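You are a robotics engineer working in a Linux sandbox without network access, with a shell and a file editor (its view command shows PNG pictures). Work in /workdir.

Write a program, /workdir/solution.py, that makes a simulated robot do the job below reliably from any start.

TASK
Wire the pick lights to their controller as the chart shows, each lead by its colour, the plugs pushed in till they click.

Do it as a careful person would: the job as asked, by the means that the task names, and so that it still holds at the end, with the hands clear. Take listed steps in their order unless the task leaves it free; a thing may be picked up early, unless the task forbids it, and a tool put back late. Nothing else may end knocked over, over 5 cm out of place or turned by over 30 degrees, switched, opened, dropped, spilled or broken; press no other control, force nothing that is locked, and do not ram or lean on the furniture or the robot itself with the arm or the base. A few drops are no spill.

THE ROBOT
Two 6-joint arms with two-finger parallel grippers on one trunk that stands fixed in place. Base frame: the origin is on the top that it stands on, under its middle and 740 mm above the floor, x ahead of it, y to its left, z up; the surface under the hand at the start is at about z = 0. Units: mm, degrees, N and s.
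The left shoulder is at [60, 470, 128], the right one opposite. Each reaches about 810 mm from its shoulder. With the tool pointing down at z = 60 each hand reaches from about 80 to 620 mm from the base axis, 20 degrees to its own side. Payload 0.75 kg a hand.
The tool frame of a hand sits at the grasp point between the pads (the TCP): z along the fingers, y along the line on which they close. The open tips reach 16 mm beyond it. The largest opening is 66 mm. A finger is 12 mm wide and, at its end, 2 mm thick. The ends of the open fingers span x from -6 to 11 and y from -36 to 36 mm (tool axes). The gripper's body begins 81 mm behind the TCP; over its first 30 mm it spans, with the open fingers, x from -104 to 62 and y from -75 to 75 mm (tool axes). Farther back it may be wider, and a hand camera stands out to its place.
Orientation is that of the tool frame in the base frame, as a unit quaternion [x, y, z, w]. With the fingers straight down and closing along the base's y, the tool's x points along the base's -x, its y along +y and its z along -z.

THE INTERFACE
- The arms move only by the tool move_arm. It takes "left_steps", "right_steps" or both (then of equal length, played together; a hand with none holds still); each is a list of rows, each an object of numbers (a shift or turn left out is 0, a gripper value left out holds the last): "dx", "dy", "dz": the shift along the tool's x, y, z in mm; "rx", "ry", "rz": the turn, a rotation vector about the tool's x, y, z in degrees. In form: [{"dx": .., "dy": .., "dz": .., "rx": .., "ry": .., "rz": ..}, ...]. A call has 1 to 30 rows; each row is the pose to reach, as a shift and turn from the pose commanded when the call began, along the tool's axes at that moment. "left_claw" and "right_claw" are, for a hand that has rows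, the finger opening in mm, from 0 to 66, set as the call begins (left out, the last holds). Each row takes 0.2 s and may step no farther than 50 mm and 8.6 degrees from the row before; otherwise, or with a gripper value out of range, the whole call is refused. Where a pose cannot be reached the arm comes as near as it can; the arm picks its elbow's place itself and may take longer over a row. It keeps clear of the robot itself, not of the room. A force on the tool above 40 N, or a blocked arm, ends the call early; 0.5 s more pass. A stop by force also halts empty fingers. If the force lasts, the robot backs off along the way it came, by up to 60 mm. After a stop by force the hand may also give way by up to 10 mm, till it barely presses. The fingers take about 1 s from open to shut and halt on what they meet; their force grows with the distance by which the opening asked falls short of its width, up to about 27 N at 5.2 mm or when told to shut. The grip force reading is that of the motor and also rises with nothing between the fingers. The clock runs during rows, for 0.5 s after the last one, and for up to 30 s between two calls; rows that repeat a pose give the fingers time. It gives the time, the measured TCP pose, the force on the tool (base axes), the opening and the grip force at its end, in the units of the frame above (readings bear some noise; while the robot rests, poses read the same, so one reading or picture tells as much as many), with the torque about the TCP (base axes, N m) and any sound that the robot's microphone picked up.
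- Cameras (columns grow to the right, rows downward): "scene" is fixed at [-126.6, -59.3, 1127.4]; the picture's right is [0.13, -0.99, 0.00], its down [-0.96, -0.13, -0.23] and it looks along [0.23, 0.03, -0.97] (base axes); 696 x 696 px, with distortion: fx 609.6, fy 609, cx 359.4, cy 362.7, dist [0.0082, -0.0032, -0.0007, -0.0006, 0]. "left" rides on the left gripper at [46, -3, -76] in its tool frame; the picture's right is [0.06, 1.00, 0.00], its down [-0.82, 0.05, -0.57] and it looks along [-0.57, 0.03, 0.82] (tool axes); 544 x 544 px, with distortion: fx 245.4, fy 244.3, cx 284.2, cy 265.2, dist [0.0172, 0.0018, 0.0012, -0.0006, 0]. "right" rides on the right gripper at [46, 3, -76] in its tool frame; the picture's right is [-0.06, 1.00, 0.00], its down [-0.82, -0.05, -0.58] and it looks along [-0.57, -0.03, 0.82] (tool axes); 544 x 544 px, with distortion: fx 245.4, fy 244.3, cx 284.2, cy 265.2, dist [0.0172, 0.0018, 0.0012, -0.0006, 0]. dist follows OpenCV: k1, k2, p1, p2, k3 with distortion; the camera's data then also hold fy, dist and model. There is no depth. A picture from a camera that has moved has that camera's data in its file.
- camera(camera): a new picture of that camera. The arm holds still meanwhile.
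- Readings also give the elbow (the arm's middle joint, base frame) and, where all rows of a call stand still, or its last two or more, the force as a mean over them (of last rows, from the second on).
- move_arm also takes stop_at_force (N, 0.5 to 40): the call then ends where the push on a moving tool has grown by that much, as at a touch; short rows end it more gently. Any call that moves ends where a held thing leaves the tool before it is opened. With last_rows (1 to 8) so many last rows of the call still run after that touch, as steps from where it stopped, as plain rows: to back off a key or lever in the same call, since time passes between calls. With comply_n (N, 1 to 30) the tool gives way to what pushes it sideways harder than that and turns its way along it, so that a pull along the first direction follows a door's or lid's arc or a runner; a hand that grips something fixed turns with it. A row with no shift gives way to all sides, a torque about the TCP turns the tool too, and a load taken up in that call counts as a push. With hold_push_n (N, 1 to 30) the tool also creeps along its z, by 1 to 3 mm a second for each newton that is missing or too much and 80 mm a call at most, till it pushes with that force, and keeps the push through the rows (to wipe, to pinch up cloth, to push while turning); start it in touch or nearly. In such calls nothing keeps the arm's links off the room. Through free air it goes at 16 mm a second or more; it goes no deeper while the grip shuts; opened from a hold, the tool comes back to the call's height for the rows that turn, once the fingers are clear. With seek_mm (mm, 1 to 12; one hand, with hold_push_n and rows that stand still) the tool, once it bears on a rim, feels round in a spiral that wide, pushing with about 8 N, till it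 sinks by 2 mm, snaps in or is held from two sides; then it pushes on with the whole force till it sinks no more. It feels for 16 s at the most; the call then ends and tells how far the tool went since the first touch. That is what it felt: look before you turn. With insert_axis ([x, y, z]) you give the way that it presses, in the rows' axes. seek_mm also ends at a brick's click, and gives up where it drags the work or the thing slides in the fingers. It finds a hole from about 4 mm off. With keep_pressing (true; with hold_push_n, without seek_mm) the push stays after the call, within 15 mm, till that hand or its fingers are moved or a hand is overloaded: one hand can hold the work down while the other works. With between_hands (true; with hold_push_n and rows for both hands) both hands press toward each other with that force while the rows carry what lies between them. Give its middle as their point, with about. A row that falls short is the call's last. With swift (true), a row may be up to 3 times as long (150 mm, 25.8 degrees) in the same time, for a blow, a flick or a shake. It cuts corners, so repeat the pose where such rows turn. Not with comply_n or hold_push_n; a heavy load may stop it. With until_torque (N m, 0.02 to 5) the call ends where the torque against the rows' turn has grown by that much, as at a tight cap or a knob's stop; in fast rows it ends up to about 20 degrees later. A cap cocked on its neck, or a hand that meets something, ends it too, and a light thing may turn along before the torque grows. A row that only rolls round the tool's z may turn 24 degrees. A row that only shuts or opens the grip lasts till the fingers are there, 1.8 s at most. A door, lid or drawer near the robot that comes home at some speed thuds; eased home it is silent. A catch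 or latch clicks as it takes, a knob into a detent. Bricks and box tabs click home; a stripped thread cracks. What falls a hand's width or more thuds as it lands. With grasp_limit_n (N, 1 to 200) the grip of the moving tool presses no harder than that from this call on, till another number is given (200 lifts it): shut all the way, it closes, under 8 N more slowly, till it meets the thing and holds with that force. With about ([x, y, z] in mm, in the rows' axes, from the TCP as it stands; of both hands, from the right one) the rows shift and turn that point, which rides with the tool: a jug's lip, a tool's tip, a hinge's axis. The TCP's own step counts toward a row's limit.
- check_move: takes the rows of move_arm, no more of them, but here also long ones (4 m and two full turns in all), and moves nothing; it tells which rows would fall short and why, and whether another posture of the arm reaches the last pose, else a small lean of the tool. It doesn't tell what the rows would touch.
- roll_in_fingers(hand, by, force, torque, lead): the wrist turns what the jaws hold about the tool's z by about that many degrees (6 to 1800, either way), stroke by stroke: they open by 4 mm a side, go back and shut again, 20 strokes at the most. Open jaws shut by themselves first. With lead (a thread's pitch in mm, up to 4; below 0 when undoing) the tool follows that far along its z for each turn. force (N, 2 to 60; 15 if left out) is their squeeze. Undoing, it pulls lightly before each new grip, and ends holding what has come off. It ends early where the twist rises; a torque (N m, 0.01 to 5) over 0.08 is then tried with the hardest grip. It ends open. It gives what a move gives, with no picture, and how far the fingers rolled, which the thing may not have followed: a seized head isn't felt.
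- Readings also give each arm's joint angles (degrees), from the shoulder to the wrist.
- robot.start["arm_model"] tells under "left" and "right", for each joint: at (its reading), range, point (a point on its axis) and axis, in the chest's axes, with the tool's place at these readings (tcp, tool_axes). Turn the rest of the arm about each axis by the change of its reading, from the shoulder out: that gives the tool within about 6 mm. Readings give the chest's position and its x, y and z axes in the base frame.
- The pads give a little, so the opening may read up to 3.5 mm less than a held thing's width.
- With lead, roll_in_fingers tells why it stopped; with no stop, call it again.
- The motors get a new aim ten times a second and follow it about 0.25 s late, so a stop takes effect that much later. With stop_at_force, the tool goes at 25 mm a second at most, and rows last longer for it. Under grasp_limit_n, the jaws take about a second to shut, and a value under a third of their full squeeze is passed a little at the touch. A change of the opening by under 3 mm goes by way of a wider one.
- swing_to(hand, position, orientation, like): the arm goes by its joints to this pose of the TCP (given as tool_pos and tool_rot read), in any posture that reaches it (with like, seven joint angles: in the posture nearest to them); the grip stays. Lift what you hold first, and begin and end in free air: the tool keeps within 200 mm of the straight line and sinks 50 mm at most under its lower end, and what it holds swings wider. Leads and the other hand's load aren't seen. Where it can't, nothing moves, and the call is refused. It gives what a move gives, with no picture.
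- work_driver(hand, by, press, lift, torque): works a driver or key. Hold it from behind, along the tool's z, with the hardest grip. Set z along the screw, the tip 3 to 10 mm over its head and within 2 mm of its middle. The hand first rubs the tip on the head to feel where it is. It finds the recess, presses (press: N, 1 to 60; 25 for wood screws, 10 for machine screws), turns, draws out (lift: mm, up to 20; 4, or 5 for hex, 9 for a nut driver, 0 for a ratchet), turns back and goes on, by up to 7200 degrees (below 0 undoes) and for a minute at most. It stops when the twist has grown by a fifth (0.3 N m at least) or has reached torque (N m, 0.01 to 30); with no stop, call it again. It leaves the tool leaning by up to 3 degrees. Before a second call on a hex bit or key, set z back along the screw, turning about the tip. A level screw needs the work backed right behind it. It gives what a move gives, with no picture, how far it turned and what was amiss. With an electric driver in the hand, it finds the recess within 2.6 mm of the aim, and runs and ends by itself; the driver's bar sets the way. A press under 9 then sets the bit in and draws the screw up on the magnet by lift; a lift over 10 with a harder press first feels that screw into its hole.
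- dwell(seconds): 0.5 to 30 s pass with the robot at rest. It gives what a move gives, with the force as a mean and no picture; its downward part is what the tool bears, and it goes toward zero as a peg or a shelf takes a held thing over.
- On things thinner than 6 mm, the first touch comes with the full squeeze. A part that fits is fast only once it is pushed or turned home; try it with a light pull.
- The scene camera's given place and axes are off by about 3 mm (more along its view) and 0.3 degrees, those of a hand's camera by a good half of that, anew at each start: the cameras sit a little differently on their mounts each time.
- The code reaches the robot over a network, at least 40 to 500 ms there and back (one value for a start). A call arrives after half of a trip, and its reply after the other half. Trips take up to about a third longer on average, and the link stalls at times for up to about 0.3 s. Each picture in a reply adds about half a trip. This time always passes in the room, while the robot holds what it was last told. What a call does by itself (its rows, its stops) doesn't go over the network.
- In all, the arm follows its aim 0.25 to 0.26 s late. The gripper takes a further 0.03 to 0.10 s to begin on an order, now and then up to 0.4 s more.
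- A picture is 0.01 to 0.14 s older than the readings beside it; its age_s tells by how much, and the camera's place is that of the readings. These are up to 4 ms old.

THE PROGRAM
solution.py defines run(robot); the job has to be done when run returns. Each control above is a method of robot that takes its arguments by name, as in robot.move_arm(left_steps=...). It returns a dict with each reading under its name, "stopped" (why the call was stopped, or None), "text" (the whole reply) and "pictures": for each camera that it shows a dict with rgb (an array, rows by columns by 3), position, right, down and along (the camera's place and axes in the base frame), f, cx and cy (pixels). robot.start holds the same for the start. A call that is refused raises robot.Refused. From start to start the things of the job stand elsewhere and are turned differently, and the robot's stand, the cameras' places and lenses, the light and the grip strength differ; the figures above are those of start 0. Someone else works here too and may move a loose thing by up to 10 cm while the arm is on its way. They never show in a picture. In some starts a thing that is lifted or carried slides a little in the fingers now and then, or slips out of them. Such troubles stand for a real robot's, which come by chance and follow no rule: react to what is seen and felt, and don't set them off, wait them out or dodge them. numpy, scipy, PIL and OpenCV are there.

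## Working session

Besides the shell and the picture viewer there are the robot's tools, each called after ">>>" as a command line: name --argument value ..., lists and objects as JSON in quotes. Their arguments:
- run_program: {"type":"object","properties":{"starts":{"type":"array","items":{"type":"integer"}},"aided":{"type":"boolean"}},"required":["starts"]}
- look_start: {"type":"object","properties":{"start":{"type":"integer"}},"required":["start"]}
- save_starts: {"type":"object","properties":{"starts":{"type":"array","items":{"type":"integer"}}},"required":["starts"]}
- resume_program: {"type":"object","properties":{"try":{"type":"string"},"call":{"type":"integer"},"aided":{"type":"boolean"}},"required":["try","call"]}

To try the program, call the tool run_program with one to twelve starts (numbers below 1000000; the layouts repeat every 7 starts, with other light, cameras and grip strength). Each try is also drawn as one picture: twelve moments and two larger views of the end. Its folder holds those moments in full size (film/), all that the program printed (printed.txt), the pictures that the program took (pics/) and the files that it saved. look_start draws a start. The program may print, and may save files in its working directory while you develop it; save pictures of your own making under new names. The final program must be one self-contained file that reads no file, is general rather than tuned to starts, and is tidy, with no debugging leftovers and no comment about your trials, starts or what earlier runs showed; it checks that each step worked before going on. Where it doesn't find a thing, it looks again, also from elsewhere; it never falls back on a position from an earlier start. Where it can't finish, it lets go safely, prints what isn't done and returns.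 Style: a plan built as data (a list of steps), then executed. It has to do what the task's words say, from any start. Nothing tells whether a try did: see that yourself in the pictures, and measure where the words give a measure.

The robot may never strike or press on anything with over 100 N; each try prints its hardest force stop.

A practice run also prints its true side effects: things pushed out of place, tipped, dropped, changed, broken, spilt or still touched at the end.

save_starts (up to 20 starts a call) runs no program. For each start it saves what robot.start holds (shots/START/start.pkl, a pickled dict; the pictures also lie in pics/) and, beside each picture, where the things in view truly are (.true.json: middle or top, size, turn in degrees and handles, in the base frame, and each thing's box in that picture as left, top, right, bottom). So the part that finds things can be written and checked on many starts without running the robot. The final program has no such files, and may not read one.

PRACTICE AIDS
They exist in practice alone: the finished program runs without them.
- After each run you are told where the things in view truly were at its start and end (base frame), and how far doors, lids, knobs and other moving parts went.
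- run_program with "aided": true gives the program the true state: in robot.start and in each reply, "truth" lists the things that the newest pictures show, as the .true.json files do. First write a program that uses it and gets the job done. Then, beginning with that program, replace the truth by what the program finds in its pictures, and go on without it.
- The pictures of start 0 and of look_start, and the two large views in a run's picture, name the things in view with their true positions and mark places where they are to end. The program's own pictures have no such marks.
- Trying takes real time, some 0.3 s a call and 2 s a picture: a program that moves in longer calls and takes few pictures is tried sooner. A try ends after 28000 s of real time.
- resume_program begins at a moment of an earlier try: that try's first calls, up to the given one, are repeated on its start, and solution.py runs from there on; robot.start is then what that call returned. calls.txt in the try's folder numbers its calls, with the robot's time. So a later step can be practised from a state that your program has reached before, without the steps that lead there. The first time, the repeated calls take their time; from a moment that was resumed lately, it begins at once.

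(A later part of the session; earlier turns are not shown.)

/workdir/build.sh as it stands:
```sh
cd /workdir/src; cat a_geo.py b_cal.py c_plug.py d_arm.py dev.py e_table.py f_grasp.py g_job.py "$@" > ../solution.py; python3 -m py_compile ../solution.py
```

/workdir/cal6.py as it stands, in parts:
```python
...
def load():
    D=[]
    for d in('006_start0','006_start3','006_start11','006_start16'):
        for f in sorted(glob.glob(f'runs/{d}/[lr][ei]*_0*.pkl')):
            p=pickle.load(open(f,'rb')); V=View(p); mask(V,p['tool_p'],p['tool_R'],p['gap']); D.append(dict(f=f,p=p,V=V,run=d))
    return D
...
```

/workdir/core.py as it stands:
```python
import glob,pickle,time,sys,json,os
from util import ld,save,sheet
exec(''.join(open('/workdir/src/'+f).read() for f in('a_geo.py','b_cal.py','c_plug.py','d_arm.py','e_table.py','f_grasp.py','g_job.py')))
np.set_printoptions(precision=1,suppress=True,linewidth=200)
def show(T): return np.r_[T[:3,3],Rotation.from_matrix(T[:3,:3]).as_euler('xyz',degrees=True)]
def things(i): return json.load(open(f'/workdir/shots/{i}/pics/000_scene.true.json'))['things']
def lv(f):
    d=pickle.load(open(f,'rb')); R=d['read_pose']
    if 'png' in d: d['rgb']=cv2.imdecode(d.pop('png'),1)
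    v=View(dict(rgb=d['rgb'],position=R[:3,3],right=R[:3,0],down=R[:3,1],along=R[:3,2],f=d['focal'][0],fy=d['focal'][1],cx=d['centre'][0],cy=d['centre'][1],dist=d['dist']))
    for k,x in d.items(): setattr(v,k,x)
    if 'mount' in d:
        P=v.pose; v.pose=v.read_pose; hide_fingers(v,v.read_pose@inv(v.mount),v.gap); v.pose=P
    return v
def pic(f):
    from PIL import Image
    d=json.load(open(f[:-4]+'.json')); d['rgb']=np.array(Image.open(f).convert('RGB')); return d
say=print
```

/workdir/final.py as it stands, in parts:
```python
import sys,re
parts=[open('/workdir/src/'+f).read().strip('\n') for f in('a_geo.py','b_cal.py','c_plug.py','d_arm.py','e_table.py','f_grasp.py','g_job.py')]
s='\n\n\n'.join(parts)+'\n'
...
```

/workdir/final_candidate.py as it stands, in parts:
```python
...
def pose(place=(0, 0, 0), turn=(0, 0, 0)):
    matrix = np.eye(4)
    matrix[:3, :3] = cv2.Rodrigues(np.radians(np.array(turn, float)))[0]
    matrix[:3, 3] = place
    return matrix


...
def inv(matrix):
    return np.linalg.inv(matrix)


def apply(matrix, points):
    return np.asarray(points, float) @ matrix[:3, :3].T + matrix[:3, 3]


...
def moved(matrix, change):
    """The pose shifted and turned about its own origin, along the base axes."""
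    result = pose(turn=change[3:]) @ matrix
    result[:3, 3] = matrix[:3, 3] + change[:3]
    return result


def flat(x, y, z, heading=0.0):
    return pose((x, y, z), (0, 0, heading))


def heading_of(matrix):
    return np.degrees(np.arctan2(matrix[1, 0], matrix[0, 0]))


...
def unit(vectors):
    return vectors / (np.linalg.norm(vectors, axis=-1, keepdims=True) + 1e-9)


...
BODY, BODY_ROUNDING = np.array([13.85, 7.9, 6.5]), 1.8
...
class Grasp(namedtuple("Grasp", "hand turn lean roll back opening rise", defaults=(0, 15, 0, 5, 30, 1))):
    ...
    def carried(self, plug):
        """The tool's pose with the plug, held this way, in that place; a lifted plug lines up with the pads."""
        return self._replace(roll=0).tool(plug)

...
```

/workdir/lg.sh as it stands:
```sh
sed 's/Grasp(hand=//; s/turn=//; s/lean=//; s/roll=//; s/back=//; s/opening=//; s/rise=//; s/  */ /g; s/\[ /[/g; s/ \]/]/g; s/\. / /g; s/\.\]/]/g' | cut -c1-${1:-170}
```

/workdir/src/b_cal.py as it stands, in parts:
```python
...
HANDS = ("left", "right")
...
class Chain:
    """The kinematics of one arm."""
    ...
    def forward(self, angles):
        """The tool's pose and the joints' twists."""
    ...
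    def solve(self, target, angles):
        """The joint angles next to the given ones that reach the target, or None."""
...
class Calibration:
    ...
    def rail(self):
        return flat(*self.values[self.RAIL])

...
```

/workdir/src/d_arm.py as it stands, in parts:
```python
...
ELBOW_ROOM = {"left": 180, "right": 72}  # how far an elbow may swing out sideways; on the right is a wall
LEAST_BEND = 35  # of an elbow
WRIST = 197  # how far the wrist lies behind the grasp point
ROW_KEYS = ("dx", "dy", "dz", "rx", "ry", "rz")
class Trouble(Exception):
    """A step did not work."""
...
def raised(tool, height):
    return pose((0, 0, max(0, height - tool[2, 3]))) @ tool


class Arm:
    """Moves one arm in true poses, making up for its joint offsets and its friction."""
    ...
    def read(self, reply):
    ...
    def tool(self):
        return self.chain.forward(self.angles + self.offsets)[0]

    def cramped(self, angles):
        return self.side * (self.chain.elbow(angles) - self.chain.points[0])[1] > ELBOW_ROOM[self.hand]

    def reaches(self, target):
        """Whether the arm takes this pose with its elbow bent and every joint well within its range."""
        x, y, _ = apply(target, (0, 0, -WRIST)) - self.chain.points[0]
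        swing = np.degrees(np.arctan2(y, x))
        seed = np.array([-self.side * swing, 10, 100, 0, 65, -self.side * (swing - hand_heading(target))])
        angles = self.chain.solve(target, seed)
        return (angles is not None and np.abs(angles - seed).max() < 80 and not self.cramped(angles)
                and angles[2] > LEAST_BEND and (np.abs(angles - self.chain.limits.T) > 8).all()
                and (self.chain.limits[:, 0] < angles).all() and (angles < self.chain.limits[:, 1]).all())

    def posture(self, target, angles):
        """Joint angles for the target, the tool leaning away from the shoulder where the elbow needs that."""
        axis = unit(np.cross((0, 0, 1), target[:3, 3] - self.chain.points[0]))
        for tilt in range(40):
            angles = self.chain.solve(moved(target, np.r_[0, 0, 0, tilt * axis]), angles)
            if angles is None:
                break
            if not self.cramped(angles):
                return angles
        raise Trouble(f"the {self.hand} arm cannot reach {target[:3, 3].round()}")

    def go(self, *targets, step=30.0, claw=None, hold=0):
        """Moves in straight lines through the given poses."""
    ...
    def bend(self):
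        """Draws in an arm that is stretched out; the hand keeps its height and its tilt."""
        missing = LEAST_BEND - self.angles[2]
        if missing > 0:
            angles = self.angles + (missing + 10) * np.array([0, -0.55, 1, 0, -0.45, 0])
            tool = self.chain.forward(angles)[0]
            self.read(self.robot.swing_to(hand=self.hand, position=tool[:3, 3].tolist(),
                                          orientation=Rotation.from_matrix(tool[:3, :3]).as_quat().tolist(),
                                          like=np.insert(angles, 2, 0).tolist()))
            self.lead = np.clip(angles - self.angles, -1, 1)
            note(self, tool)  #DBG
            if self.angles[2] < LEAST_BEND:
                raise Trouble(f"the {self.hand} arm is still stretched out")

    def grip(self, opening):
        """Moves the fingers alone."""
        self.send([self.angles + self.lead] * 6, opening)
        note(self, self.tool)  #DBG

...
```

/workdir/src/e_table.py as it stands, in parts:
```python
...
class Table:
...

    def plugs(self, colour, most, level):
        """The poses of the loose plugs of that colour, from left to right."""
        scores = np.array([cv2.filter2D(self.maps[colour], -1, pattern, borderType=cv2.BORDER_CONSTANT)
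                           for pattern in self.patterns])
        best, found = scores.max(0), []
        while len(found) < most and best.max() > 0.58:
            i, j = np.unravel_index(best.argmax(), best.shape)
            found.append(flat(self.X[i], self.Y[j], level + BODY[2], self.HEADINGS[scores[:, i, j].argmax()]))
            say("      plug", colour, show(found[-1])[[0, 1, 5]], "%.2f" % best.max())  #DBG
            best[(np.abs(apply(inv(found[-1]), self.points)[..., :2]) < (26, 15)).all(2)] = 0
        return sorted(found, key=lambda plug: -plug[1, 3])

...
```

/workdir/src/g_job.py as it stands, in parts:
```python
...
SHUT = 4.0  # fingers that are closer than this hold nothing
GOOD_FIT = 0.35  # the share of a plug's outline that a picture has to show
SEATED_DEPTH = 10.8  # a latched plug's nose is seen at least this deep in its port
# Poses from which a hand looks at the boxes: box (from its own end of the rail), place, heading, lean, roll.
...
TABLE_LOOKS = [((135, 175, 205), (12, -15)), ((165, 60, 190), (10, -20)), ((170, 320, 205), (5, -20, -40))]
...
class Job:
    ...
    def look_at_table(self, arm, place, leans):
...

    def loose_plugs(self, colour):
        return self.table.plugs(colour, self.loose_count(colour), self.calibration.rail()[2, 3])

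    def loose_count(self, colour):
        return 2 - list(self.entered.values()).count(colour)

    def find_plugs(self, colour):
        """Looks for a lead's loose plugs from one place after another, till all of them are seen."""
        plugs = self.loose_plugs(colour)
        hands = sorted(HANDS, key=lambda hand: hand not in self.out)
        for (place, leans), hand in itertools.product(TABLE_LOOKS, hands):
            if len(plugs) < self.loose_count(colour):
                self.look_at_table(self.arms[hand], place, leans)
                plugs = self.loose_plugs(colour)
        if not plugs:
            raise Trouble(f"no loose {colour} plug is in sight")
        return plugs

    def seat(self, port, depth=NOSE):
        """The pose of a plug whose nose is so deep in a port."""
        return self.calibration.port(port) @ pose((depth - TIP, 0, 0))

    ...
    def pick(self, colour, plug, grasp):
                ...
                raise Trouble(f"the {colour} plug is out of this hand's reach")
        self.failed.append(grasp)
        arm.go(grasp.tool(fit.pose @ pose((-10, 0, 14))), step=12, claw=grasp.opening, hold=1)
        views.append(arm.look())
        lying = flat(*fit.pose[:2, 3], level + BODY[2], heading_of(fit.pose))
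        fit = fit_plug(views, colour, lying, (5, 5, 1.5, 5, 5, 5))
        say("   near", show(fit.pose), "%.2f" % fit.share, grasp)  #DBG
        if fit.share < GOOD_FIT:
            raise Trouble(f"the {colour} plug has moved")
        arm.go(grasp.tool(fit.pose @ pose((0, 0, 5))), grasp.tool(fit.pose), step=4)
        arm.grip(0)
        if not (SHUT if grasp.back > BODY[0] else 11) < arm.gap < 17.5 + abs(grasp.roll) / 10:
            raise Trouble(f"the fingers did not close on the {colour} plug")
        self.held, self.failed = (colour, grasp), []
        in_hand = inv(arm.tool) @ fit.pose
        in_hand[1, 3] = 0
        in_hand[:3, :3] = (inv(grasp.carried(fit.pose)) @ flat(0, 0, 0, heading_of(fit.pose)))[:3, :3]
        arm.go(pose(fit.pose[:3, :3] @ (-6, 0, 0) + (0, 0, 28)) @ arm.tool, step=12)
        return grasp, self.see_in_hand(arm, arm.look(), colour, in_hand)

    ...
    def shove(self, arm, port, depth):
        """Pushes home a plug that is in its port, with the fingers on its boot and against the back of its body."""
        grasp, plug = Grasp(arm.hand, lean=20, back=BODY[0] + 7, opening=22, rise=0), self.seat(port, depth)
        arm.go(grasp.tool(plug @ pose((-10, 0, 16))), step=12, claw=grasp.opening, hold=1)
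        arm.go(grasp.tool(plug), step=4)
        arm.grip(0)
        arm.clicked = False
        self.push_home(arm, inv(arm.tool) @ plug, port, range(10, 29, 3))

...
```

```bash
cd /workdir; cp -r src src_bak_1250; python3 - <<'EOF'
import re
def sub(f,a,b):
    s=open('src/'+f).read(); assert s.count(a)==1,(f,a,s.count(a)); open('src/'+f,'w').write(s.replace(a,b))
sub('d_arm.py','''LEAST_BEND = 35  # of an elbow
''','''WORK_BEND, LEAST_BEND = 37, 28  # how much an elbow is bent at the least: at work, and on its way
''')
sub('d_arm.py','''and angles[2] > LEAST_BEND and''','''and angles[2] > WORK_BEND and''')
sub('d_arm.py','''        """Joint angles for the target, the tool leaning away from the shoulder where the elbow needs that."""
        axis = unit(np.cross((0, 0, 1), target[:3, 3] - self.chain.points[0]))
        for tilt in range(40):
            angles = self.chain.solve(moved(target, np.r_[0, 0, 0, tilt * axis]), angles)
            if angles is None:
                break
            if not self.cramped(angles):
                return angles
''','''        """Joint angles for the target; the tool leans as far as a cramped or a stretched elbow needs."""
        across = np.cross((0, 0, 1), target[:3, 3] - self.chain.points[0])
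        axis = unit(across) if np.linalg.norm(across) < 400 else -unit(across)
        for tilt in range(40):
            found = self.chain.solve(moved(target, np.r_[0, 0, 0, tilt * axis]), angles)
            if found is not None and found[2] > LEAST_BEND and not self.cramped(found):
                return found
''')
sub('d_arm.py','''        missing = LEAST_BEND - self.angles[2]
        if missing > 0:
            angles = self.angles + (missing + 10) * np.array([0, -0.55, 1, 0, -0.45, 0])
''','''        if self.angles[2] < LEAST_BEND - 4:
            angles = self.angles + (WORK_BEND + 8 - self.angles[2]) * np.array([0, -0.55, 1, 0, -0.45, 0])
''')
sub('e_table.py','''    def plugs(self, colour, most, level):
        """The poses of the loose plugs of that colour, from left to right."""''','''    def plugs(self, colour, most, level, least):
        """The poses of the loose plugs of that colour that match at least that well, from left to right."""''')
sub('e_table.py','best.max() > 0.58:','best.max() > least:')
sub('e_table.py','''best[(np.abs(apply(inv(found[-1]), self.points)[..., :2]) < (26, 15)).all(2)] = 0''','''best[(np.abs(apply(inv(found[-1]), self.points)[..., :2] + (10, 0)) < (36, 15)).all(2)] = 0''')
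sub('g_job.py','''SEATED_DEPTH = 10.8  #''','''SURE, LIKELY = 0.78, 0.58  # how well a patch on the table's map matches a plug
SEATED_DEPTH = 10.0  #''')
sub('g_job.py','''    def loose_plugs(self, colour):
        return self.table.plugs(colour, self.loose_count(colour), self.calibration.rail()[2, 3])
''','''    def loose_plugs(self, colour, least=LIKELY):
        return self.table.plugs(colour, self.loose_count(colour), self.calibration.rail()[2, 3], least)
''')
sub('g_job.py','''        """Looks for a lead's loose plugs from one place after another, till all of them are seen."""
        plugs = self.loose_plugs(colour)
        hands = sorted(HANDS, key=lambda hand: hand not in self.out)
        for (place, leans), hand in itertools.product(TABLE_LOOKS, hands):
            if len(plugs) < self.loose_count(colour):
                self.look_at_table(self.arms[hand], place, leans)
                plugs = self.loose_plugs(colour)
        if not plugs:
''','''        """Looks for a lead's loose plugs from one place after another, till all of them are seen well."""
        hands = sorted(HANDS, key=lambda hand: hand not in self.out)
        for (place, leans), hand in itertools.product(TABLE_LOOKS, hands):
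            if len(self.loose_plugs(colour, SURE)) == self.loose_count(colour):
                break
            self.look_at_table(self.arms[hand], place, leans)
        plugs = self.loose_plugs(colour)
        if not plugs:
''')
sub('g_job.py','''            raise Trouble(f"the {colour} plug has moved")
''','''            raise Trouble(f"the {colour} plug has moved")
        plug = raised(fit.pose, level + BODY[2] - 1.5)
''')
sub('g_job.py','''        arm.go(grasp.tool(fit.pose @ pose((0, 0, 5))), grasp.tool(fit.pose), step=4)
''','''        arm.go(grasp.tool(plug @ pose((0, 0, 5))), grasp.tool(plug), step=4)
''')
sub('g_job.py','''        in_hand = inv(arm.tool) @ fit.pose
        in_hand[1, 3] = 0
        in_hand[:3, :3] = (inv(grasp.carried(fit.pose)) @ flat(0, 0, 0, heading_of(fit.pose)))[:3, :3]
        arm.go(pose(fit.pose[:3, :3] @ (-6, 0, 0) + (0, 0, 28)) @ arm.tool, step=12)
''','''        in_hand = inv(arm.tool) @ plug
        in_hand[1, 3] = 0
        in_hand[:3, :3] = (inv(grasp.carried(plug)) @ flat(0, 0, 0, heading_of(plug)))[:3, :3]
        arm.go(pose(plug[:3, :3] @ (-6, 0, 0) + (0, 0, 28)) @ arm.tool, step=12)
''')
sub('g_job.py','opening=22, rise=0), self.seat(port, depth)','opening=22, rise=-3), self.seat(port, depth)')
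sub('g_job.py','''        arm.grip(0)
        arm.clicked = False
''','''        arm.grip(0)
        if arm.gap < SHUT:
            raise Trouble("the fingers did not close on the plug in the port")
        arm.clicked = False
''')
EOF
grep -n "shove" -A3 runs/027_start146/log.txt | sh lg.sh 150 | head -50; grep -n "TROUBLE" runs/027_start142/log.txt | head
```

```text
500:566 r shove [185 -335 62] err [0.5 -0.7 -0.7 -5.4 4.6 -0.2] F [-0 0 3] gap 21.7
501:568 r shove [195 -335 46] err [0.6 0.4 2.6 -0.3 0.5 -0.3] F [1 4 -0] gap 21.7
502:570 r shove [196 -335 48] err [0 0 0 -0 0 0] F [-1 2 2] gap 0.0
503-571 r push 10 [197 -335 48] err [0.8 -2.8 -0.9 -0.8 0.3 0.6] F [-10 -4 3] gap 0.0
504- tip [13 -2.5 -1.2]
505-573 r push 13 [198 -335 48] err [0.3 -3.9 -2.7 -1 0.5 -0.4] F [-17 -9 5] gap 0.0
--
546:607 r shove [184 -335 62] err [1.3 -2.1 -0.3 -5.7 4.7 -0.3] F [1 1 1] gap 22.0
547:608 r shove [194 -335 46] err [-0.4 1.6 1.4 -0.2 0.4 0.2] F [2 5 0] gap 22.0
548:611 r shove [194 -334 47] err [0 0 0 -0 -0 0] F [1 1 0] gap 7.5
549-612 r push 10 [195 -334 47] err [-1.4 -1.1 -0.4 -0.5 0.4 1.1] F [-11 1 -2] gap 7.5
550- tip [9.9 -0.3 -0.7]
551-614 r push 13 [195 -334 47] err [-0.6 -1.8 -0.4 -0.6 0.4 1.2] F [-11 -0 -1] gap 7.6
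448:TROUBLE Trouble('the right arm cannot reach [140.  89. 115.]')
451:TROUBLE Trouble('the right arm cannot reach [139.  89.  83.]')
454:TROUBLE Trouble('the right arm cannot reach [139.  88.  93.]')
456:TROUBLE Trouble('the right arm cannot reach [139.  89.  93.]')
458:TROUBLE Trouble('the right arm cannot reach [139.  89.  93.]')
460:TROUBLE Trouble('the right arm cannot reach [139.  89.  93.]')
462:TROUBLE Trouble('the right arm cannot reach [139.  89.  93.]')
464:TROUBLE Trouble('the right arm cannot reach [139.  88.  93.]')
466:TROUBLE Trouble('the right arm cannot reach [139.  88.  93.]')
468:TROUBLE Trouble('the right arm cannot reach [139.  88.  93.]')
```

```bash
cd /workdir; cat > t25.py <<'EOF'
from core import *
class R: pass
r=R(); r.start=pickle.load(open('shots/0/start.pkl','rb'))
L=pickle.load(open('runs/027_start142/log.pkl','rb'))
a=Arm(r,'right',Chain(r.start,'right'))
e=[l for l in L if l['hand']=='right'][-1]
print(e['angles'],show(e['tool']))
ang=e['angles']
for z in (60,80,100,115,150,200):
    t=time.time(); T=raised(e['tool'],z); ang=a.posture(T,ang); print(z,ang,show(a.chain.forward(ang)[0]),time.time()-t)
EOF
python3 t25.py; sh build.sh faults.py
```

```text
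[ 81.3  60.4  21.2   1.3 104.9  22.1] [ 138.6   88.3   70.  -179.1   -6.9 -120.1]
60 [81.4 55.4 30.8  1.7 98.5 21.5] [ 138.6   88.3   70.  -179.9   -5.  -120. ] 0.018084049224853516
80 [81.4 53.9 31.7  1.7 98.1 21.5] [ 138.6   88.3   80.   179.8   -4.1 -120. ] 0.023061752319335938
100 [ 81.4  53.1  29.3   1.8 100.3  21.6] [ 138.6   88.3  100.   179.4   -3.1 -120. ] 0.03538656234741211
115 [81.4 50.4 31.7  1.8 98.7 21.5] [ 138.6   88.3  115.   178.6   -1.3 -120. ] 0.15250682830810547
150 [ 81.3  48.1  29.3   1.8 100.3  21.6] [ 138.6   88.3  150.   177.5    1.5 -120. ] 0.27371883392333984
200 [81.3 43.5 28.4  1.9 99.8 21.6] [ 138.6   88.3  200.   175.3    7.1 -120.1] 0.25687742233276367
```

>>> run_program --starts '[141,142,145,147,148,149,150,151]'

```text
start 141: the program ran to its end; ended at 955 s after 495 calls; force stops 0; side effects: none; picture: runs/028_start141/film.png
truly, at the start (base frame, mm): red lead middle [113.0, -224.0, 3.0]; red plug middle [207.0, -185.0, 7.0], turned -94.0 degrees; red plug middle [201.0, -275.0, 7.0], turned -94.0 degrees; green lead middle [66.0, 87.0, 3.0]; green plug middle [168.0, 97.0, 7.0], turned -111.0 degrees; green plug middle [135.0, 13.0, 7.0], turned -111.0 degrees; blue lead middle [69.0, 258.0, 3.0]; blue plug middle [170.0, 275.0, 7.0], turned -107.0 degrees; blue plug middle [143.0, 189.0, 7.0], turned -107.0 degrees; yellow lead middle [16.0, -290.0, 4.0]; yellow plug middle [113.0, -257.0, 7.0], turned -97.0 degrees; yellow plug middle [102.0, -346.0, 7.0], turned -97.0 degrees; wiring chart middle [405.0, 75.0, 131.0], turned -86.0 degrees
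truly, at the end (base frame, mm): red lead middle [136.0, 49.0, 16.0]; red plug middle [222.0, 114.0, 34.0], turned -90.0 degrees; red plug middle [222.0, -4.0, 34.0], turned -90.0 degrees; green lead middle [134.0, 220.0, 17.0]; green plug middle [222.0, 274.0, 34.0], turned -90.0 degrees; green plug middle [222.0, 166.0, 34.0], turned -90.0 degrees; blue lead middle [135.0, -113.0, 18.0]; blue plug middle [222.0, -56.0, 34.0], turned -90.0 degrees; blue plug middle [222.0, -174.0, 34.0], turned -90.0 degrees; yellow lead middle [135.0, -275.0, 17.0]; yellow plug middle [222.0, -226.0, 34.0], turned -90.0 degrees; yellow plug middle [222.0, -334.0, 33.0], turned -90.0 degrees; wiring chart middle [405.0, 75.0, 131.0], turned -86.0 degrees
truly, parts that move: teal mailer right inner wall turns from 90 (shut) to 0 (open) degrees: 0 at the start, 0 to 0 on the way, 0 at the end; teal mailer right back ear turns from 90 (shut) to 0 (open) degrees: 0 at the start, 0 to 0 on the way, 0 at the end
blind
['BC BC ', '-C -C ', '-C -C ']
scramble red [ 157.4 -249.    18.8   79.7]
scramble green [175.6 218.   21.2  33.4]
scramble yellow [ 135.8 -128.1   15.1   98.3]
Trouble at the step 'plug in both ends of the red lead': INJECTED drop red [164. -72.  72.]
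All four leads are wired as the chart shows, and every plug has latched.
picks 18 touches 10 shoves 0 troubles 1 pulls 0 views 156

start 142: the program ran to its end; ended at 759 s after 435 calls; force stops 0; side effects: none; picture: runs/028_start142/film.png
truly, at the start (base frame, mm): red lead middle [35.0, -101.0, 3.0]; red plug middle [113.0, -36.0, 7.0], turned -77.0 degrees; red plug middle [134.0, -124.0, 7.0], turned -77.0 degrees; green lead middle [96.0, 133.0, 3.0]; green plug middle [197.0, 148.0, 7.0], turned -108.0 degrees; green plug middle [170.0, 62.0, 7.0], turned -108.0 degrees; blue lead middle [84.0, 243.0, 3.0]; blue plug middle [176.0, 286.0, 7.0], turned -91.0 degrees; blue plug middle [175.0, 196.0, 7.0], turned -91.0 degrees; yellow lead middle [40.0, -272.0, 3.0]; yellow plug middle [133.0, -231.0, 7.0], turned -93.0 degrees; yellow plug middle [129.0, -321.0, 7.0], turned -93.0 degrees; wiring chart middle [483.0, -22.0, 131.0], turned -96.0 degrees
truly, at the end (base frame, mm): red lead middle [135.0, 55.0, 17.0]; red plug middle [222.0, 114.0, 34.0], turned -90.0 degrees; red plug middle [222.0, -4.0, 34.0], turned -90.0 degrees; green lead middle [146.0, 219.0, 20.0]; green plug middle [222.0, 166.0, 34.0], turned -90.0 degrees; green plug middle [222.0, 274.0, 33.0], turned -89.0 degrees; blue lead middle [135.0, -113.0, 17.0]; blue plug middle [223.0, -56.0, 34.0], turned -90.0 degrees; blue plug middle [222.0, -174.0, 34.0], turned -90.0 degrees; yellow lead middle [134.0, -281.0, 17.0]; yellow plug middle [222.0, -226.0, 34.0], turned -90.0 degrees; yellow plug middle [222.0, -334.0, 33.0], turned -90.0 degrees
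blind
['BC B- ', '-C -C ', '-C -C ']
scramble yellow [  16.9 -209.3   47.2  -36.2]
scramble green [127.6  66.4  27.9 -94.4]
scramble blue [189.7 276.4  49.7  48.6]
All four leads are wired as the chart shows, and every plug has latched.
picks 16 touches 11 shoves 0 troubles 0 pulls 0 views 131

start 145: the program crashed; ended at 533 s after 239 calls; force stops 0; side effects: none; picture: runs/028_start145/film.png
truly, at the start (base frame, mm): red lead middle [79.0, -116.0, 3.0]; red plug middle [181.0, -124.0, 7.0], turned -121.0 degrees; red plug middle [135.0, -201.0, 7.0], turned -121.0 degrees; green lead middle [35.0, 101.0, 3.0]; green plug middle [141.0, 107.0, 7.0], turned -118.0 degrees; green plug middle [99.0, 27.0, 7.0], turned -118.0 degrees; blue lead middle [-28.0, 185.0, 3.0]; blue plug middle [60.0, 237.0, 7.0], turned -85.0 degrees; blue plug middle [67.0, 147.0, 7.0], turned -85.0 degrees; yellow lead middle [7.0, -302.0, 3.0]; yellow plug middle [97.0, -253.0, 7.0], turned -88.0 degrees; yellow plug middle [101.0, -343.0, 7.0], turned -88.0 degrees; wiring chart middle [438.0, -130.0, 131.0], turned -77.0 degrees
truly, at the end (base frame, mm): red lead middle [121.0, -240.0, 9.0]; red plug middle [163.0, -148.0, 7.0], turned -44.0 degrees; red plug middle [173.0, -186.0, 9.0], turned -3.0 degrees; green lead middle [53.0, 190.0, 14.0]; green plug middle [146.0, 125.0, 7.0], turned 89.0 degrees; green plug middle [132.0, 273.0, 9.0], turned 109.0 degrees; blue lead middle [-27.0, 188.0, 3.0]; blue plug middle [60.0, 237.0, 7.0], turned -86.0 degrees; blue plug middle [69.0, 156.0, 7.0], turned -85.0 degrees; yellow lead middle [67.0, -312.0, 3.0]; yellow plug middle [166.0, -255.0, 7.0], turned -45.0 degrees; yellow plug middle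 [132.0, -369.0, 7.0], turned -95.0 degrees; wiring chart middle [438.0, -130.0, 131.0], turned -77.0 degrees
: the green plug has moved
Trouble at the step 'plug in both ends of the green lead': the green plug is no longer where it was seen
Trouble at the step 'plug in both ends of the green lead': the green plug is no longer where it was seen
Trouble at the step 'plug in both ends of the green lead': the green plug is no longer where it was seen
Trouble at the step 'plug in both ends of the green lead': the green plug has moved
Trouble at the step 'plug in both ends of the green lead': the green plug is no longer where it was seen
Trouble at the step 'plug in both ends of the green lead': the green plug is no longer where it was seen
Trouble at the step 'plug in both ends of the green lead': the green plug is no longer where it was seen
Trouble at the step 'plug in both ends of the green lead': the green plug is no longer where it was seen
picks 15 touches 0 shoves 0 troubles 10 pulls 0 views 88
Traceback (most recent call last):
  File "solution.py", line 1373, in carry_out
    if step.action(*step.arguments):
       ~~~~~~~~~~~^^^^^^^^^^^^^^^^^
  File "solution.py", line 1336, in wire
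    self.advance(colour, ports)
    ~~~~~~~~~~~~^^^^^^^^^^^^^^^
  File "solution.py", line 1310, in advance
    return self.plug_in(colour, plug, grasp, port)
           ~~~~~~~~~~~~^^^^^^^^^^^^^^^^^^^^^^^^^^^
  File "solution.py", line 1267, in plug_in
    grasp, in_hand = self.pick(colour, plug, grasp)
                     ~~~~~~~~~^^^^^^^^^^^^^^^^^^^^^
  File "solution.py", line 1127, in pick
    raise Trouble(f"the {colour} plug has moved")
<run_path>.Trouble: the green plug has moved

During handling of the above exception, another exception occurred:

Traceback (most recent call last):
  File "solution.py", line 1452, in run
    _run(robot)
    ~~~~^^^^^^^
  File "solution.py", line 1392, in run
    carry_out(job, job.wiring_plan())
    ~~~~~~~~~^^^^^^^^^^^^^^^^^^^^^^^^
  File "solution.py", line 1377, in carry_out
    limit(job)  #DBG
    ~~~~~^^^^^
  File "solution.py", line 716, in limit
    if sum('TROUBLE' in l and 'INJECTED' not in l for l in LINES)>9: summary(job); raise SystemError('too many troubles')
                                                                                   ^^^^^^^^^^^^^^^^^^^^^^^^^^^^^^^^^^^^^^
SystemError: too many troubles

start 147: the program crashed; ended at 744 s after 429 calls; force stops 0; side effects: pick red lead a is still touched; picture: runs/028_start147/film.png
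truly, at the start (base frame, mm): red lead middle [108.0, -5.0, 3.0]; red plug middle [208.0, -21.0, 7.0], turned -125.0 degrees; red plug middle [156.0, -95.0, 7.0], turned -125.0 degrees; green lead middle [88.0, 129.0, 3.0]; green plug middle [196.0, 131.0, 7.0], turned -125.0 degrees; green plug middle [145.0, 57.0, 7.0], turned -125.0 degrees; blue lead middle [-29.0, 234.0, 3.0]; blue plug middle [69.0, 261.0, 7.0], turned -101.0 degrees; blue plug middle [51.0, 173.0, 7.0], turned -101.0 degrees; yellow lead middle [-12.0, -167.0, 3.0]; yellow plug middle [89.0, -150.0, 7.0], turned -106.0 degrees; yellow plug middle [63.0, -236.0, 7.0], turned -106.0 degrees; wiring chart middle [434.0, -16.0, 131.0], turned -87.0 degrees
truly, at the end (base frame, mm): red lead middle [152.0, 118.0, 19.0]; red plug middle [193.0, 38.0, 10.0], turned -120.0 degrees; red plug middle [222.0, 114.0, 34.0], turned -90.0 degrees; green lead middle [140.0, 199.0, 18.0]; green plug middle [221.0, 274.0, 34.0], turned -89.0 degrees; green plug middle [222.0, 166.0, 34.0], turned -89.0 degrees; blue lead middle [-63.0, 160.0, 2.0]; blue plug middle [-21.0, 251.0, 7.0], turned -54.0 degrees; blue plug middle [45.0, 171.0, 7.0], turned -60.0 degrees; yellow lead middle [133.0, -280.0, 17.0]; yellow plug middle [221.0, -334.0, 33.0], turned -90.0 degrees; wiring chart middle [434.0, -16.0, 131.0], turned -87.0 degrees; clip box middle [180.0, 600.0, 9.0], turned -95.0 degrees; soap box middle [50.0, 600.0, 9.0], turned -86.0 degrees; teal mailer right inner wall middle [88.0, 706.0, 2.0], turned to 0.0 degrees (shut 90.0, open 0.0); teal mailer right wall top middle [88.0, 740.0, 2.0], turned to 0.0 degrees (shut 90.0, open 0.0)
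truly, parts that move: teal mailer right inner wall turns from 90 (shut) to 0 (open) degrees: 0 at the start, 0 to 0 on the way, 0 at the end; teal mailer right wall top turns from 90 (shut) to 0 (open) degrees: 0 at the start, 0 to 0 on the way, 0 at the end
of the red lead': the red plug has moved
Trouble at the step 'plug in both ends of the red lead': the fingers did not close on the red plug
Trouble at the step 'plug in both ends of the red lead': the red plug has moved
Trouble at the step 'plug in both ends of the red lead': the fingers did not close on the red plug
Trouble at the step 'plug in both ends of the red lead': the fingers did not close on the red plug
Trouble at the step 'plug in both ends of the red lead': INJECTED drop red [157.  23.  72.]
Trouble at the step 'plug in both ends of the red lead': the fingers did not close on the red plug
Trouble at the step 'plug in both ends of the red lead': the red plug is no longer where it was seen
Trouble at the step 'plug in both ends of the red lead': the fingers did not close on the red plug
picks 22 touches 6 shoves 0 troubles 11 pulls 0 views 137
Traceback (most recent call last):
  File "solution.py", line 1373, in carry_out
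    if step.action(*step.arguments):
       ~~~~~~~~~~~^^^^^^^^^^^^^^^^^
  File "solution.py", line 1336, in wire
    self.advance(colour, ports)
    ~~~~~~~~~~~~^^^^^^^^^^^^^^^
  File "solution.py", line 1310, in advance
    return self.plug_in(colour, plug, grasp, port)
           ~~~~~~~~~~~~^^^^^^^^^^^^^^^^^^^^^^^^^^^
  File "solution.py", line 1267, in plug_in
    grasp, in_hand = self.pick(colour, plug, grasp)
                     ~~~~~~~~~^^^^^^^^^^^^^^^^^^^^^
  File "solution.py", line 1132, in pick
    raise Trouble(f"the fingers did not close on the {colour} plug")
<run_path>.Trouble: the fingers did not close on the red plug

During handling of the above exception, another exception occurred:

Traceback (most recent call last):
  File "solution.py", line 1452, in run
    _run(robot)
    ~~~~^^^^^^^
  File "solution.py", line 1392, in run
    carry_out(job, job.wiring_plan())
    ~~~~~~~~~^^^^^^^^^^^^^^^^^^^^^^^^
  File "solution.py", line 1377, in carry_out
    limit(job)  #DBG
    ~~~~~^^^^^
  File "solution.py", line 716, in limit
    if sum('TROUBLE' in l and 'INJECTED' not in l for l in LINES)>9: summary(job); raise SystemError('too many troubles')
                                                                                   ^^^^^^^^^^^^^^^^^^^^^^^^^^^^^^^^^^^^^^
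SystemError: too many troubles

start 148: the program crashed; ended at 735 s after 426 calls; force stops 0; side effects: none; picture: runs/028_start148/film.png
truly, at the start (base frame, mm): red lead middle [113.0, -224.0, 3.0]; red plug middle [207.0, -185.0, 7.0], turned -94.0 degrees; red plug middle [201.0, -275.0, 7.0], turned -94.0 degrees; green lead middle [66.0, 87.0, 3.0]; green plug middle [168.0, 97.0, 7.0], turned -111.0 degrees; green plug middle [135.0, 13.0, 7.0], turned -111.0 degrees; blue lead middle [69.0, 258.0, 3.0]; blue plug middle [170.0, 275.0, 7.0], turned -107.0 degrees; blue plug middle [143.0, 189.0, 7.0], turned -107.0 degrees; yellow lead middle [16.0, -290.0, 4.0]; yellow plug middle [113.0, -257.0, 7.0], turned -97.0 degrees; yellow plug middle [102.0, -346.0, 7.0], turned -97.0 degrees; wiring chart middle [405.0, 75.0, 131.0], turned -86.0 degrees
truly, at the end (base frame, mm): red lead middle [97.0, -2.0, 12.0]; red plug middle [191.0, -120.0, 7.0], turned 46.0 degrees; red plug middle [136.0, 110.0, 8.0], turned 114.0 degrees; green lead middle [134.0, 220.0, 18.0]; green plug middle [222.0, 274.0, 34.0], turned -90.0 degrees; green plug middle [222.0, 166.0, 34.0], turned -90.0 degrees; blue lead middle [10.0, 282.0, 3.0]; blue plug middle [139.0, 313.0, 7.0], turned -91.0 degrees; blue plug middle [38.0, 190.0, 7.0], turned -109.0 degrees; yellow lead middle [50.0, -100.0, 3.0]; yellow plug middle [131.0, -86.0, 7.0], turned -147.0 degrees; yellow plug middle [83.0, -232.0, 7.0], turned -152.0 degrees; wiring chart middle [405.0, 75.0, 131.0], turned -86.0 degrees
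 [  81.8 -159.8   12.2  -34.6]
Trouble at the step 'plug in both ends of the green lead': INJECTED drop green [160. 137.  72.]
Trouble at the step 'plug in both ends of the red lead': the red plug has moved
Trouble at the step 'plug in both ends of the red lead': the red plug has moved
Trouble at the step 'plug in both ends of the red lead': the red plug has moved
Trouble at the step 'plug in both ends of the red lead': the red plug has moved
Trouble at the step 'plug in both ends of the red lead': the red plug has moved
Trouble at the step 'plug in both ends of the red lead': the red plug has moved
Trouble at the step 'plug in both ends of the red lead': the red plug has moved
Trouble at the step 'plug in both ends of the red lead': the red plug has moved
Trouble at the step 'plug in both ends of the red lead': the red plug has moved
picks 22 touches 3 shoves 0 troubles 11 pulls 0 views 145
Traceback (most recent call last):
  File "solution.py", line 1373, in carry_out
    if step.action(*step.arguments):
       ~~~~~~~~~~~^^^^^^^^^^^^^^^^^
  File "solution.py", line 1336, in wire
    self.advance(colour, ports)
    ~~~~~~~~~~~~^^^^^^^^^^^^^^^
  File "solution.py", line 1310, in advance
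    return self.plug_in(colour, plug, grasp, port)
           ~~~~~~~~~~~~^^^^^^^^^^^^^^^^^^^^^^^^^^^
  File "solution.py", line 1267, in plug_in
    grasp, in_hand = self.pick(colour, plug, grasp)
                     ~~~~~~~~~^^^^^^^^^^^^^^^^^^^^^
  File "solution.py", line 1127, in pick
    raise Trouble(f"the {colour} plug has moved")
<run_path>.Trouble: the red plug has moved

During handling of the above exception, another exception occurred:

Traceback (most recent call last):
  File "solution.py", line 1452, in run
    _run(robot)
    ~~~~^^^^^^^
  File "solution.py", line 1392, in run
    carry_out(job, job.wiring_plan())
    ~~~~~~~~~^^^^^^^^^^^^^^^^^^^^^^^^
  File "solution.py", line 1377, in carry_out
    limit(job)  #DBG
    ~~~~~^^^^^
  File "solution.py", line 716, in limit
    if sum('TROUBLE' in l and 'INJECTED' not in l for l in LINES)>9: summary(job); raise SystemError('too many troubles')
                                                                                   ^^^^^^^^^^^^^^^^^^^^^^^^^^^^^^^^^^^^^^
SystemError: too many troubles

start 149: the program ran to its end; ended at 760 s after 441 calls; force stops 0; side effects: none; picture: runs/028_start149/film.png
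truly, at the start (base frame, mm): red lead middle [35.0, -101.0, 3.0]; red plug middle [113.0, -36.0, 7.0], turned -77.0 degrees; red plug middle [134.0, -124.0, 7.0], turned -77.0 degrees; green lead middle [96.0, 133.0, 3.0]; green plug middle [197.0, 148.0, 7.0], turned -108.0 degrees; green plug middle [170.0, 62.0, 7.0], turned -108.0 degrees; blue lead middle [84.0, 243.0, 3.0]; blue plug middle [176.0, 286.0, 7.0], turned -91.0 degrees; blue plug middle [175.0, 196.0, 7.0], turned -91.0 degrees; yellow lead middle [40.0, -272.0, 3.0]; yellow plug middle [133.0, -231.0, 7.0], turned -93.0 degrees; yellow plug middle [129.0, -321.0, 7.0], turned -93.0 degrees; clip box middle [180.0, 600.0, 9.0], turned -95.0 degrees; wiring chart middle [483.0, -22.0, 131.0], turned -96.0 degrees; soap box middle [50.0, 600.0, 9.0], turned -86.0 degrees
truly, at the end (base frame, mm): red lead middle [135.0, 53.0, 17.0]; red plug middle [222.0, 114.0, 33.0], turned -90.0 degrees; red plug middle [222.0, -4.0, 34.0], turned -90.0 degrees; green lead middle [134.0, 218.0, 17.0]; green plug middle [222.0, 274.0, 34.0], turned -90.0 degrees; green plug middle [222.0, 166.0, 33.0], turned -90.0 degrees; blue lead middle [136.0, -110.0, 17.0]; blue plug middle [222.0, -56.0, 33.0], turned -90.0 degrees; blue plug middle [222.0, -174.0, 34.0], turned -90.0 degrees; yellow lead middle [134.0, -280.0, 17.0]; yellow plug middle [222.0, -226.0, 34.0], turned -90.0 degrees; yellow plug middle [222.0, -334.0, 33.0], turned -90.0 degrees; clip box middle [180.0, 600.0, 9.0], turned -95.0 degrees; soap box middle [50.0, 600.0, 9.0], turned -86.0 degrees; teal mailer right inner wall middle [88.0, 706.0, 2.0], turned to 0.0 degrees (shut 90.0, open 0.0); teal mailer right back ear middle [179.0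, 783.0, 2.0], turned to 0.0 degrees (shut 90.0, open 0.0)
truly, parts that move: teal mailer right inner wall turns from 90 (shut) to 0 (open) degrees: 0 at the start, 0 to 0 on the way, 0 at the end; teal mailer right back ear turns from 90 (shut) to 0 (open) degrees: 0 at the start, 0 to 0 on the way, 0 at the end
blind
['B- B- ', '-C -C ', '-C -C ']
scramble red [151.7 -75.   42.8  15.3]
scramble blue [171.7 293.5  17.  -48. ]
scramble yellow [  85.5 -251.5   21.6   32.5]
Trouble at the step 'plug in both ends of the yellow lead': INJECTED drop yellow [ 149. -229.   72.]
Trouble at the step 'make room for the green lead': INJECTED drop blue [110. 203.  72.]
All four leads are wired as the chart shows, and every plug has latched.
picks 17 touches 10 shoves 0 troubles 2 pulls 0 views 133

start 150: the program ran to its end; ended at 1017 s after 511 calls; force stops 1, the hardest at 40 N; side effects: none; picture: runs/028_start150/film.png
truly, at the start (base frame, mm): red lead middle [78.0, -148.0, 3.0]; red plug middle [146.0, -72.0, 7.0], turned -67.0 degrees; red plug middle [180.0, -155.0, 7.0], turned -67.0 degrees; green lead middle [107.0, 125.0, 6.0]; green plug middle [207.0, 106.0, 7.0], turned -129.0 degrees; green plug middle [150.0, 36.0, 7.0], turned -129.0 degrees; blue lead middle [-3.0, 117.0, 3.0]; blue plug middle [75.0, 184.0, 7.0], turned -76.0 degrees; blue plug middle [97.0, 96.0, 7.0], turned -76.0 degrees; yellow lead middle [14.0, -294.0, 3.0]; yellow plug middle [77.0, -220.0, 7.0], turned -68.0 degrees; yellow plug middle [116.0, -287.0, 7.0], turned -60.0 degrees; wiring chart middle [459.0, -146.0, 131.0], turned -99.0 degrees
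truly, at the end (base frame, mm): red lead middle [135.0, 53.0, 18.0]; red plug middle [223.0, 114.0, 34.0], turned -90.0 degrees; red plug middle [222.0, -5.0, 34.0], turned -89.0 degrees; green lead middle [136.0, 215.0, 18.0]; green plug middle [223.0, 274.0, 34.0], turned -90.0 degrees; green plug middle [222.0, 166.0, 33.0], turned -90.0 degrees; blue lead middle [136.0, -120.0, 16.0]; blue plug middle [222.0, -56.0, 34.0], turned -90.0 degrees; blue plug middle [222.0, -174.0, 34.0], turned -90.0 degrees; yellow lead middle [134.0, -281.0, 17.0]; yellow plug middle [222.0, -226.0, 34.0], turned -90.0 degrees; yellow plug middle [222.0, -334.0, 33.0], turned -90.0 degrees; clip box middle [180.0, 600.0, 9.0], turned -95.0 degrees; soap box middle [50.0, 600.0, 9.0], turned -86.0 degrees; wiring chart middle [459.0, -146.0, 131.0], turned -99.0 degrees; teal mailer right inner wall middle [88.0, 706.0, 2.0], turned to 0.0 degrees (shut 90.0, open 0.0)
truly, parts that move: teal mailer right inner wall turns from 90 (shut) to 0 (open) degrees: 0 at the start, 0 to 0 on the way, 0 at the end
blind
['BC B- ', '-C -C ', '-C -C ']
scramble blue [195.1  17.4  39.3 -33.7]
scramble trouble stopped in row 1 (right hand): the force on the tool passed its limit at 40 N (the readings are from after the stop); the commanded pose is now the measured one
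scramble green [120.2  97.9  19.   44.4]
Trouble at the step 'plug in both ends of the green lead': the green plug has moved
Trouble at the step 'plug in both ends of the green lead': the fingers did not close on the green plug
Trouble at the step 'plug in both ends of the green lead': INJECTED drop green [166. 166.  72.]
Trouble at the step 'plug in both ends of the blue lead': stopped in row 3 (left hand): the arm was blocked; the commanded pose is now the measured one
Trouble at the step 'plug in both ends of the blue lead': stopped in row 3 (right hand): the arm was blocked; the commanded pose is now the measured one
Trouble at the step 'plug in both ends of the blue lead': the right hand did not get to [200. -57.  70.]
Trouble at the step 'plug in both ends of the blue lead': INJECTED drop blue [157. -58.  72.]
All four leads are wired as the chart shows, and every plug has latched.
picks 19 touches 11 shoves 3 troubles 7 pulls 0 views 145

start 151: the program ran to its end; ended at 688 s after 429 calls; force stops 0; side effects: none; picture: runs/028_start151/film.png
truly, at the start (base frame, mm): red lead middle [70.0, -100.0, 3.0]; red plug middle [141.0, -28.0, 7.0], turned -71.0 degrees; red plug middle [171.0, -113.0, 7.0], turned -71.0 degrees; green lead middle [20.0, 125.0, 3.0]; green plug middle [117.0, 156.0, 7.0], turned -99.0 degrees; green plug middle [103.0, 67.0, 7.0], turned -99.0 degrees; blue lead middle [-74.0, 190.0, 3.0]; blue plug middle [13.0, 243.0, 7.0], turned -85.0 degrees; blue plug middle [21.0, 153.0, 7.0], turned -85.0 degrees; yellow lead middle [-24.0, -237.0, 3.0]; yellow plug middle [78.0, -242.0, 7.0], turned -119.0 degrees; yellow plug middle [35.0, -321.0, 7.0], turned -119.0 degrees; clip box middle [180.0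, 600.0, 9.0], turned -95.0 degrees; wiring chart middle [428.0, 67.0, 131.0], turned -91.0 degrees; teal mailer right lid wing middle [271.0, 795.0, 2.0], turned to 0.0 degrees (shut 90.0, open 0.0)
truly, at the end (base frame, mm): red lead middle [135.0, 54.0, 16.0]; red plug middle [222.0, 114.0, 34.0], turned -90.0 degrees; red plug middle [222.0, -4.0, 33.0], turned -90.0 degrees; green lead middle [134.0, 219.0, 17.0]; green plug middle [223.0, 274.0, 34.0], turned -90.0 degrees; green plug middle [222.0, 166.0, 34.0], turned -91.0 degrees; blue lead middle [136.0, -118.0, 16.0]; blue plug middle [222.0, -56.0, 33.0], turned -90.0 degrees; blue plug middle [222.0, -174.0, 34.0], turned -90.0 degrees; yellow lead middle [133.0, -279.0, 17.0]; yellow plug middle [221.0, -226.0, 33.0], turned -90.0 degrees; yellow plug middle [222.0, -334.0, 34.0], turned -90.0 degrees; clip box middle [180.0, 600.0, 9.0], turned -95.0 degrees; soap box middle [50.0, 600.0, 9.0], turned -86.0 degrees; teal mailer right inner wall middle [88.0, 706.0, 2.0], turned to 0.0 degrees (shut 90.0, open 0.0); teal mailer right wall top middle [88.0, 740.0, 2.0], turned to 0.0 degrees (shut 90.0, open 0.0)
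truly, parts that move: teal mailer right lid wing turns from 90 (shut) to 0 (open) degrees: 0 at the start, 0 to 0 on the way, 0 at the end; teal mailer right inner wall turns from 90 (shut) to 0 (open) degrees: 0 at the start, 0 to 0 on the way, 0 at the end; teal mailer right wall top turns from 90 (shut) to 0 (open) degrees: 0 at the start, 0 to 0 on the way, 0 at the end
blind
['BC -C ', '-C -C ', '-C -C ']
scramble blue [135.7  26.9  23.7 -13.3]
scramble green [104.2  74.2  30.9 -98. ]
scramble trouble the right hand did not get to [  31. -317.   60.]
Trouble at the step 'plug in both ends of the blue lead': INJECTED drop blue [ 160. -151.   72.]
All four leads are wired as the chart shows, and every plug has latched.
picks 16 touches 11 shoves 0 troubles 1 pulls 0 views 128
```

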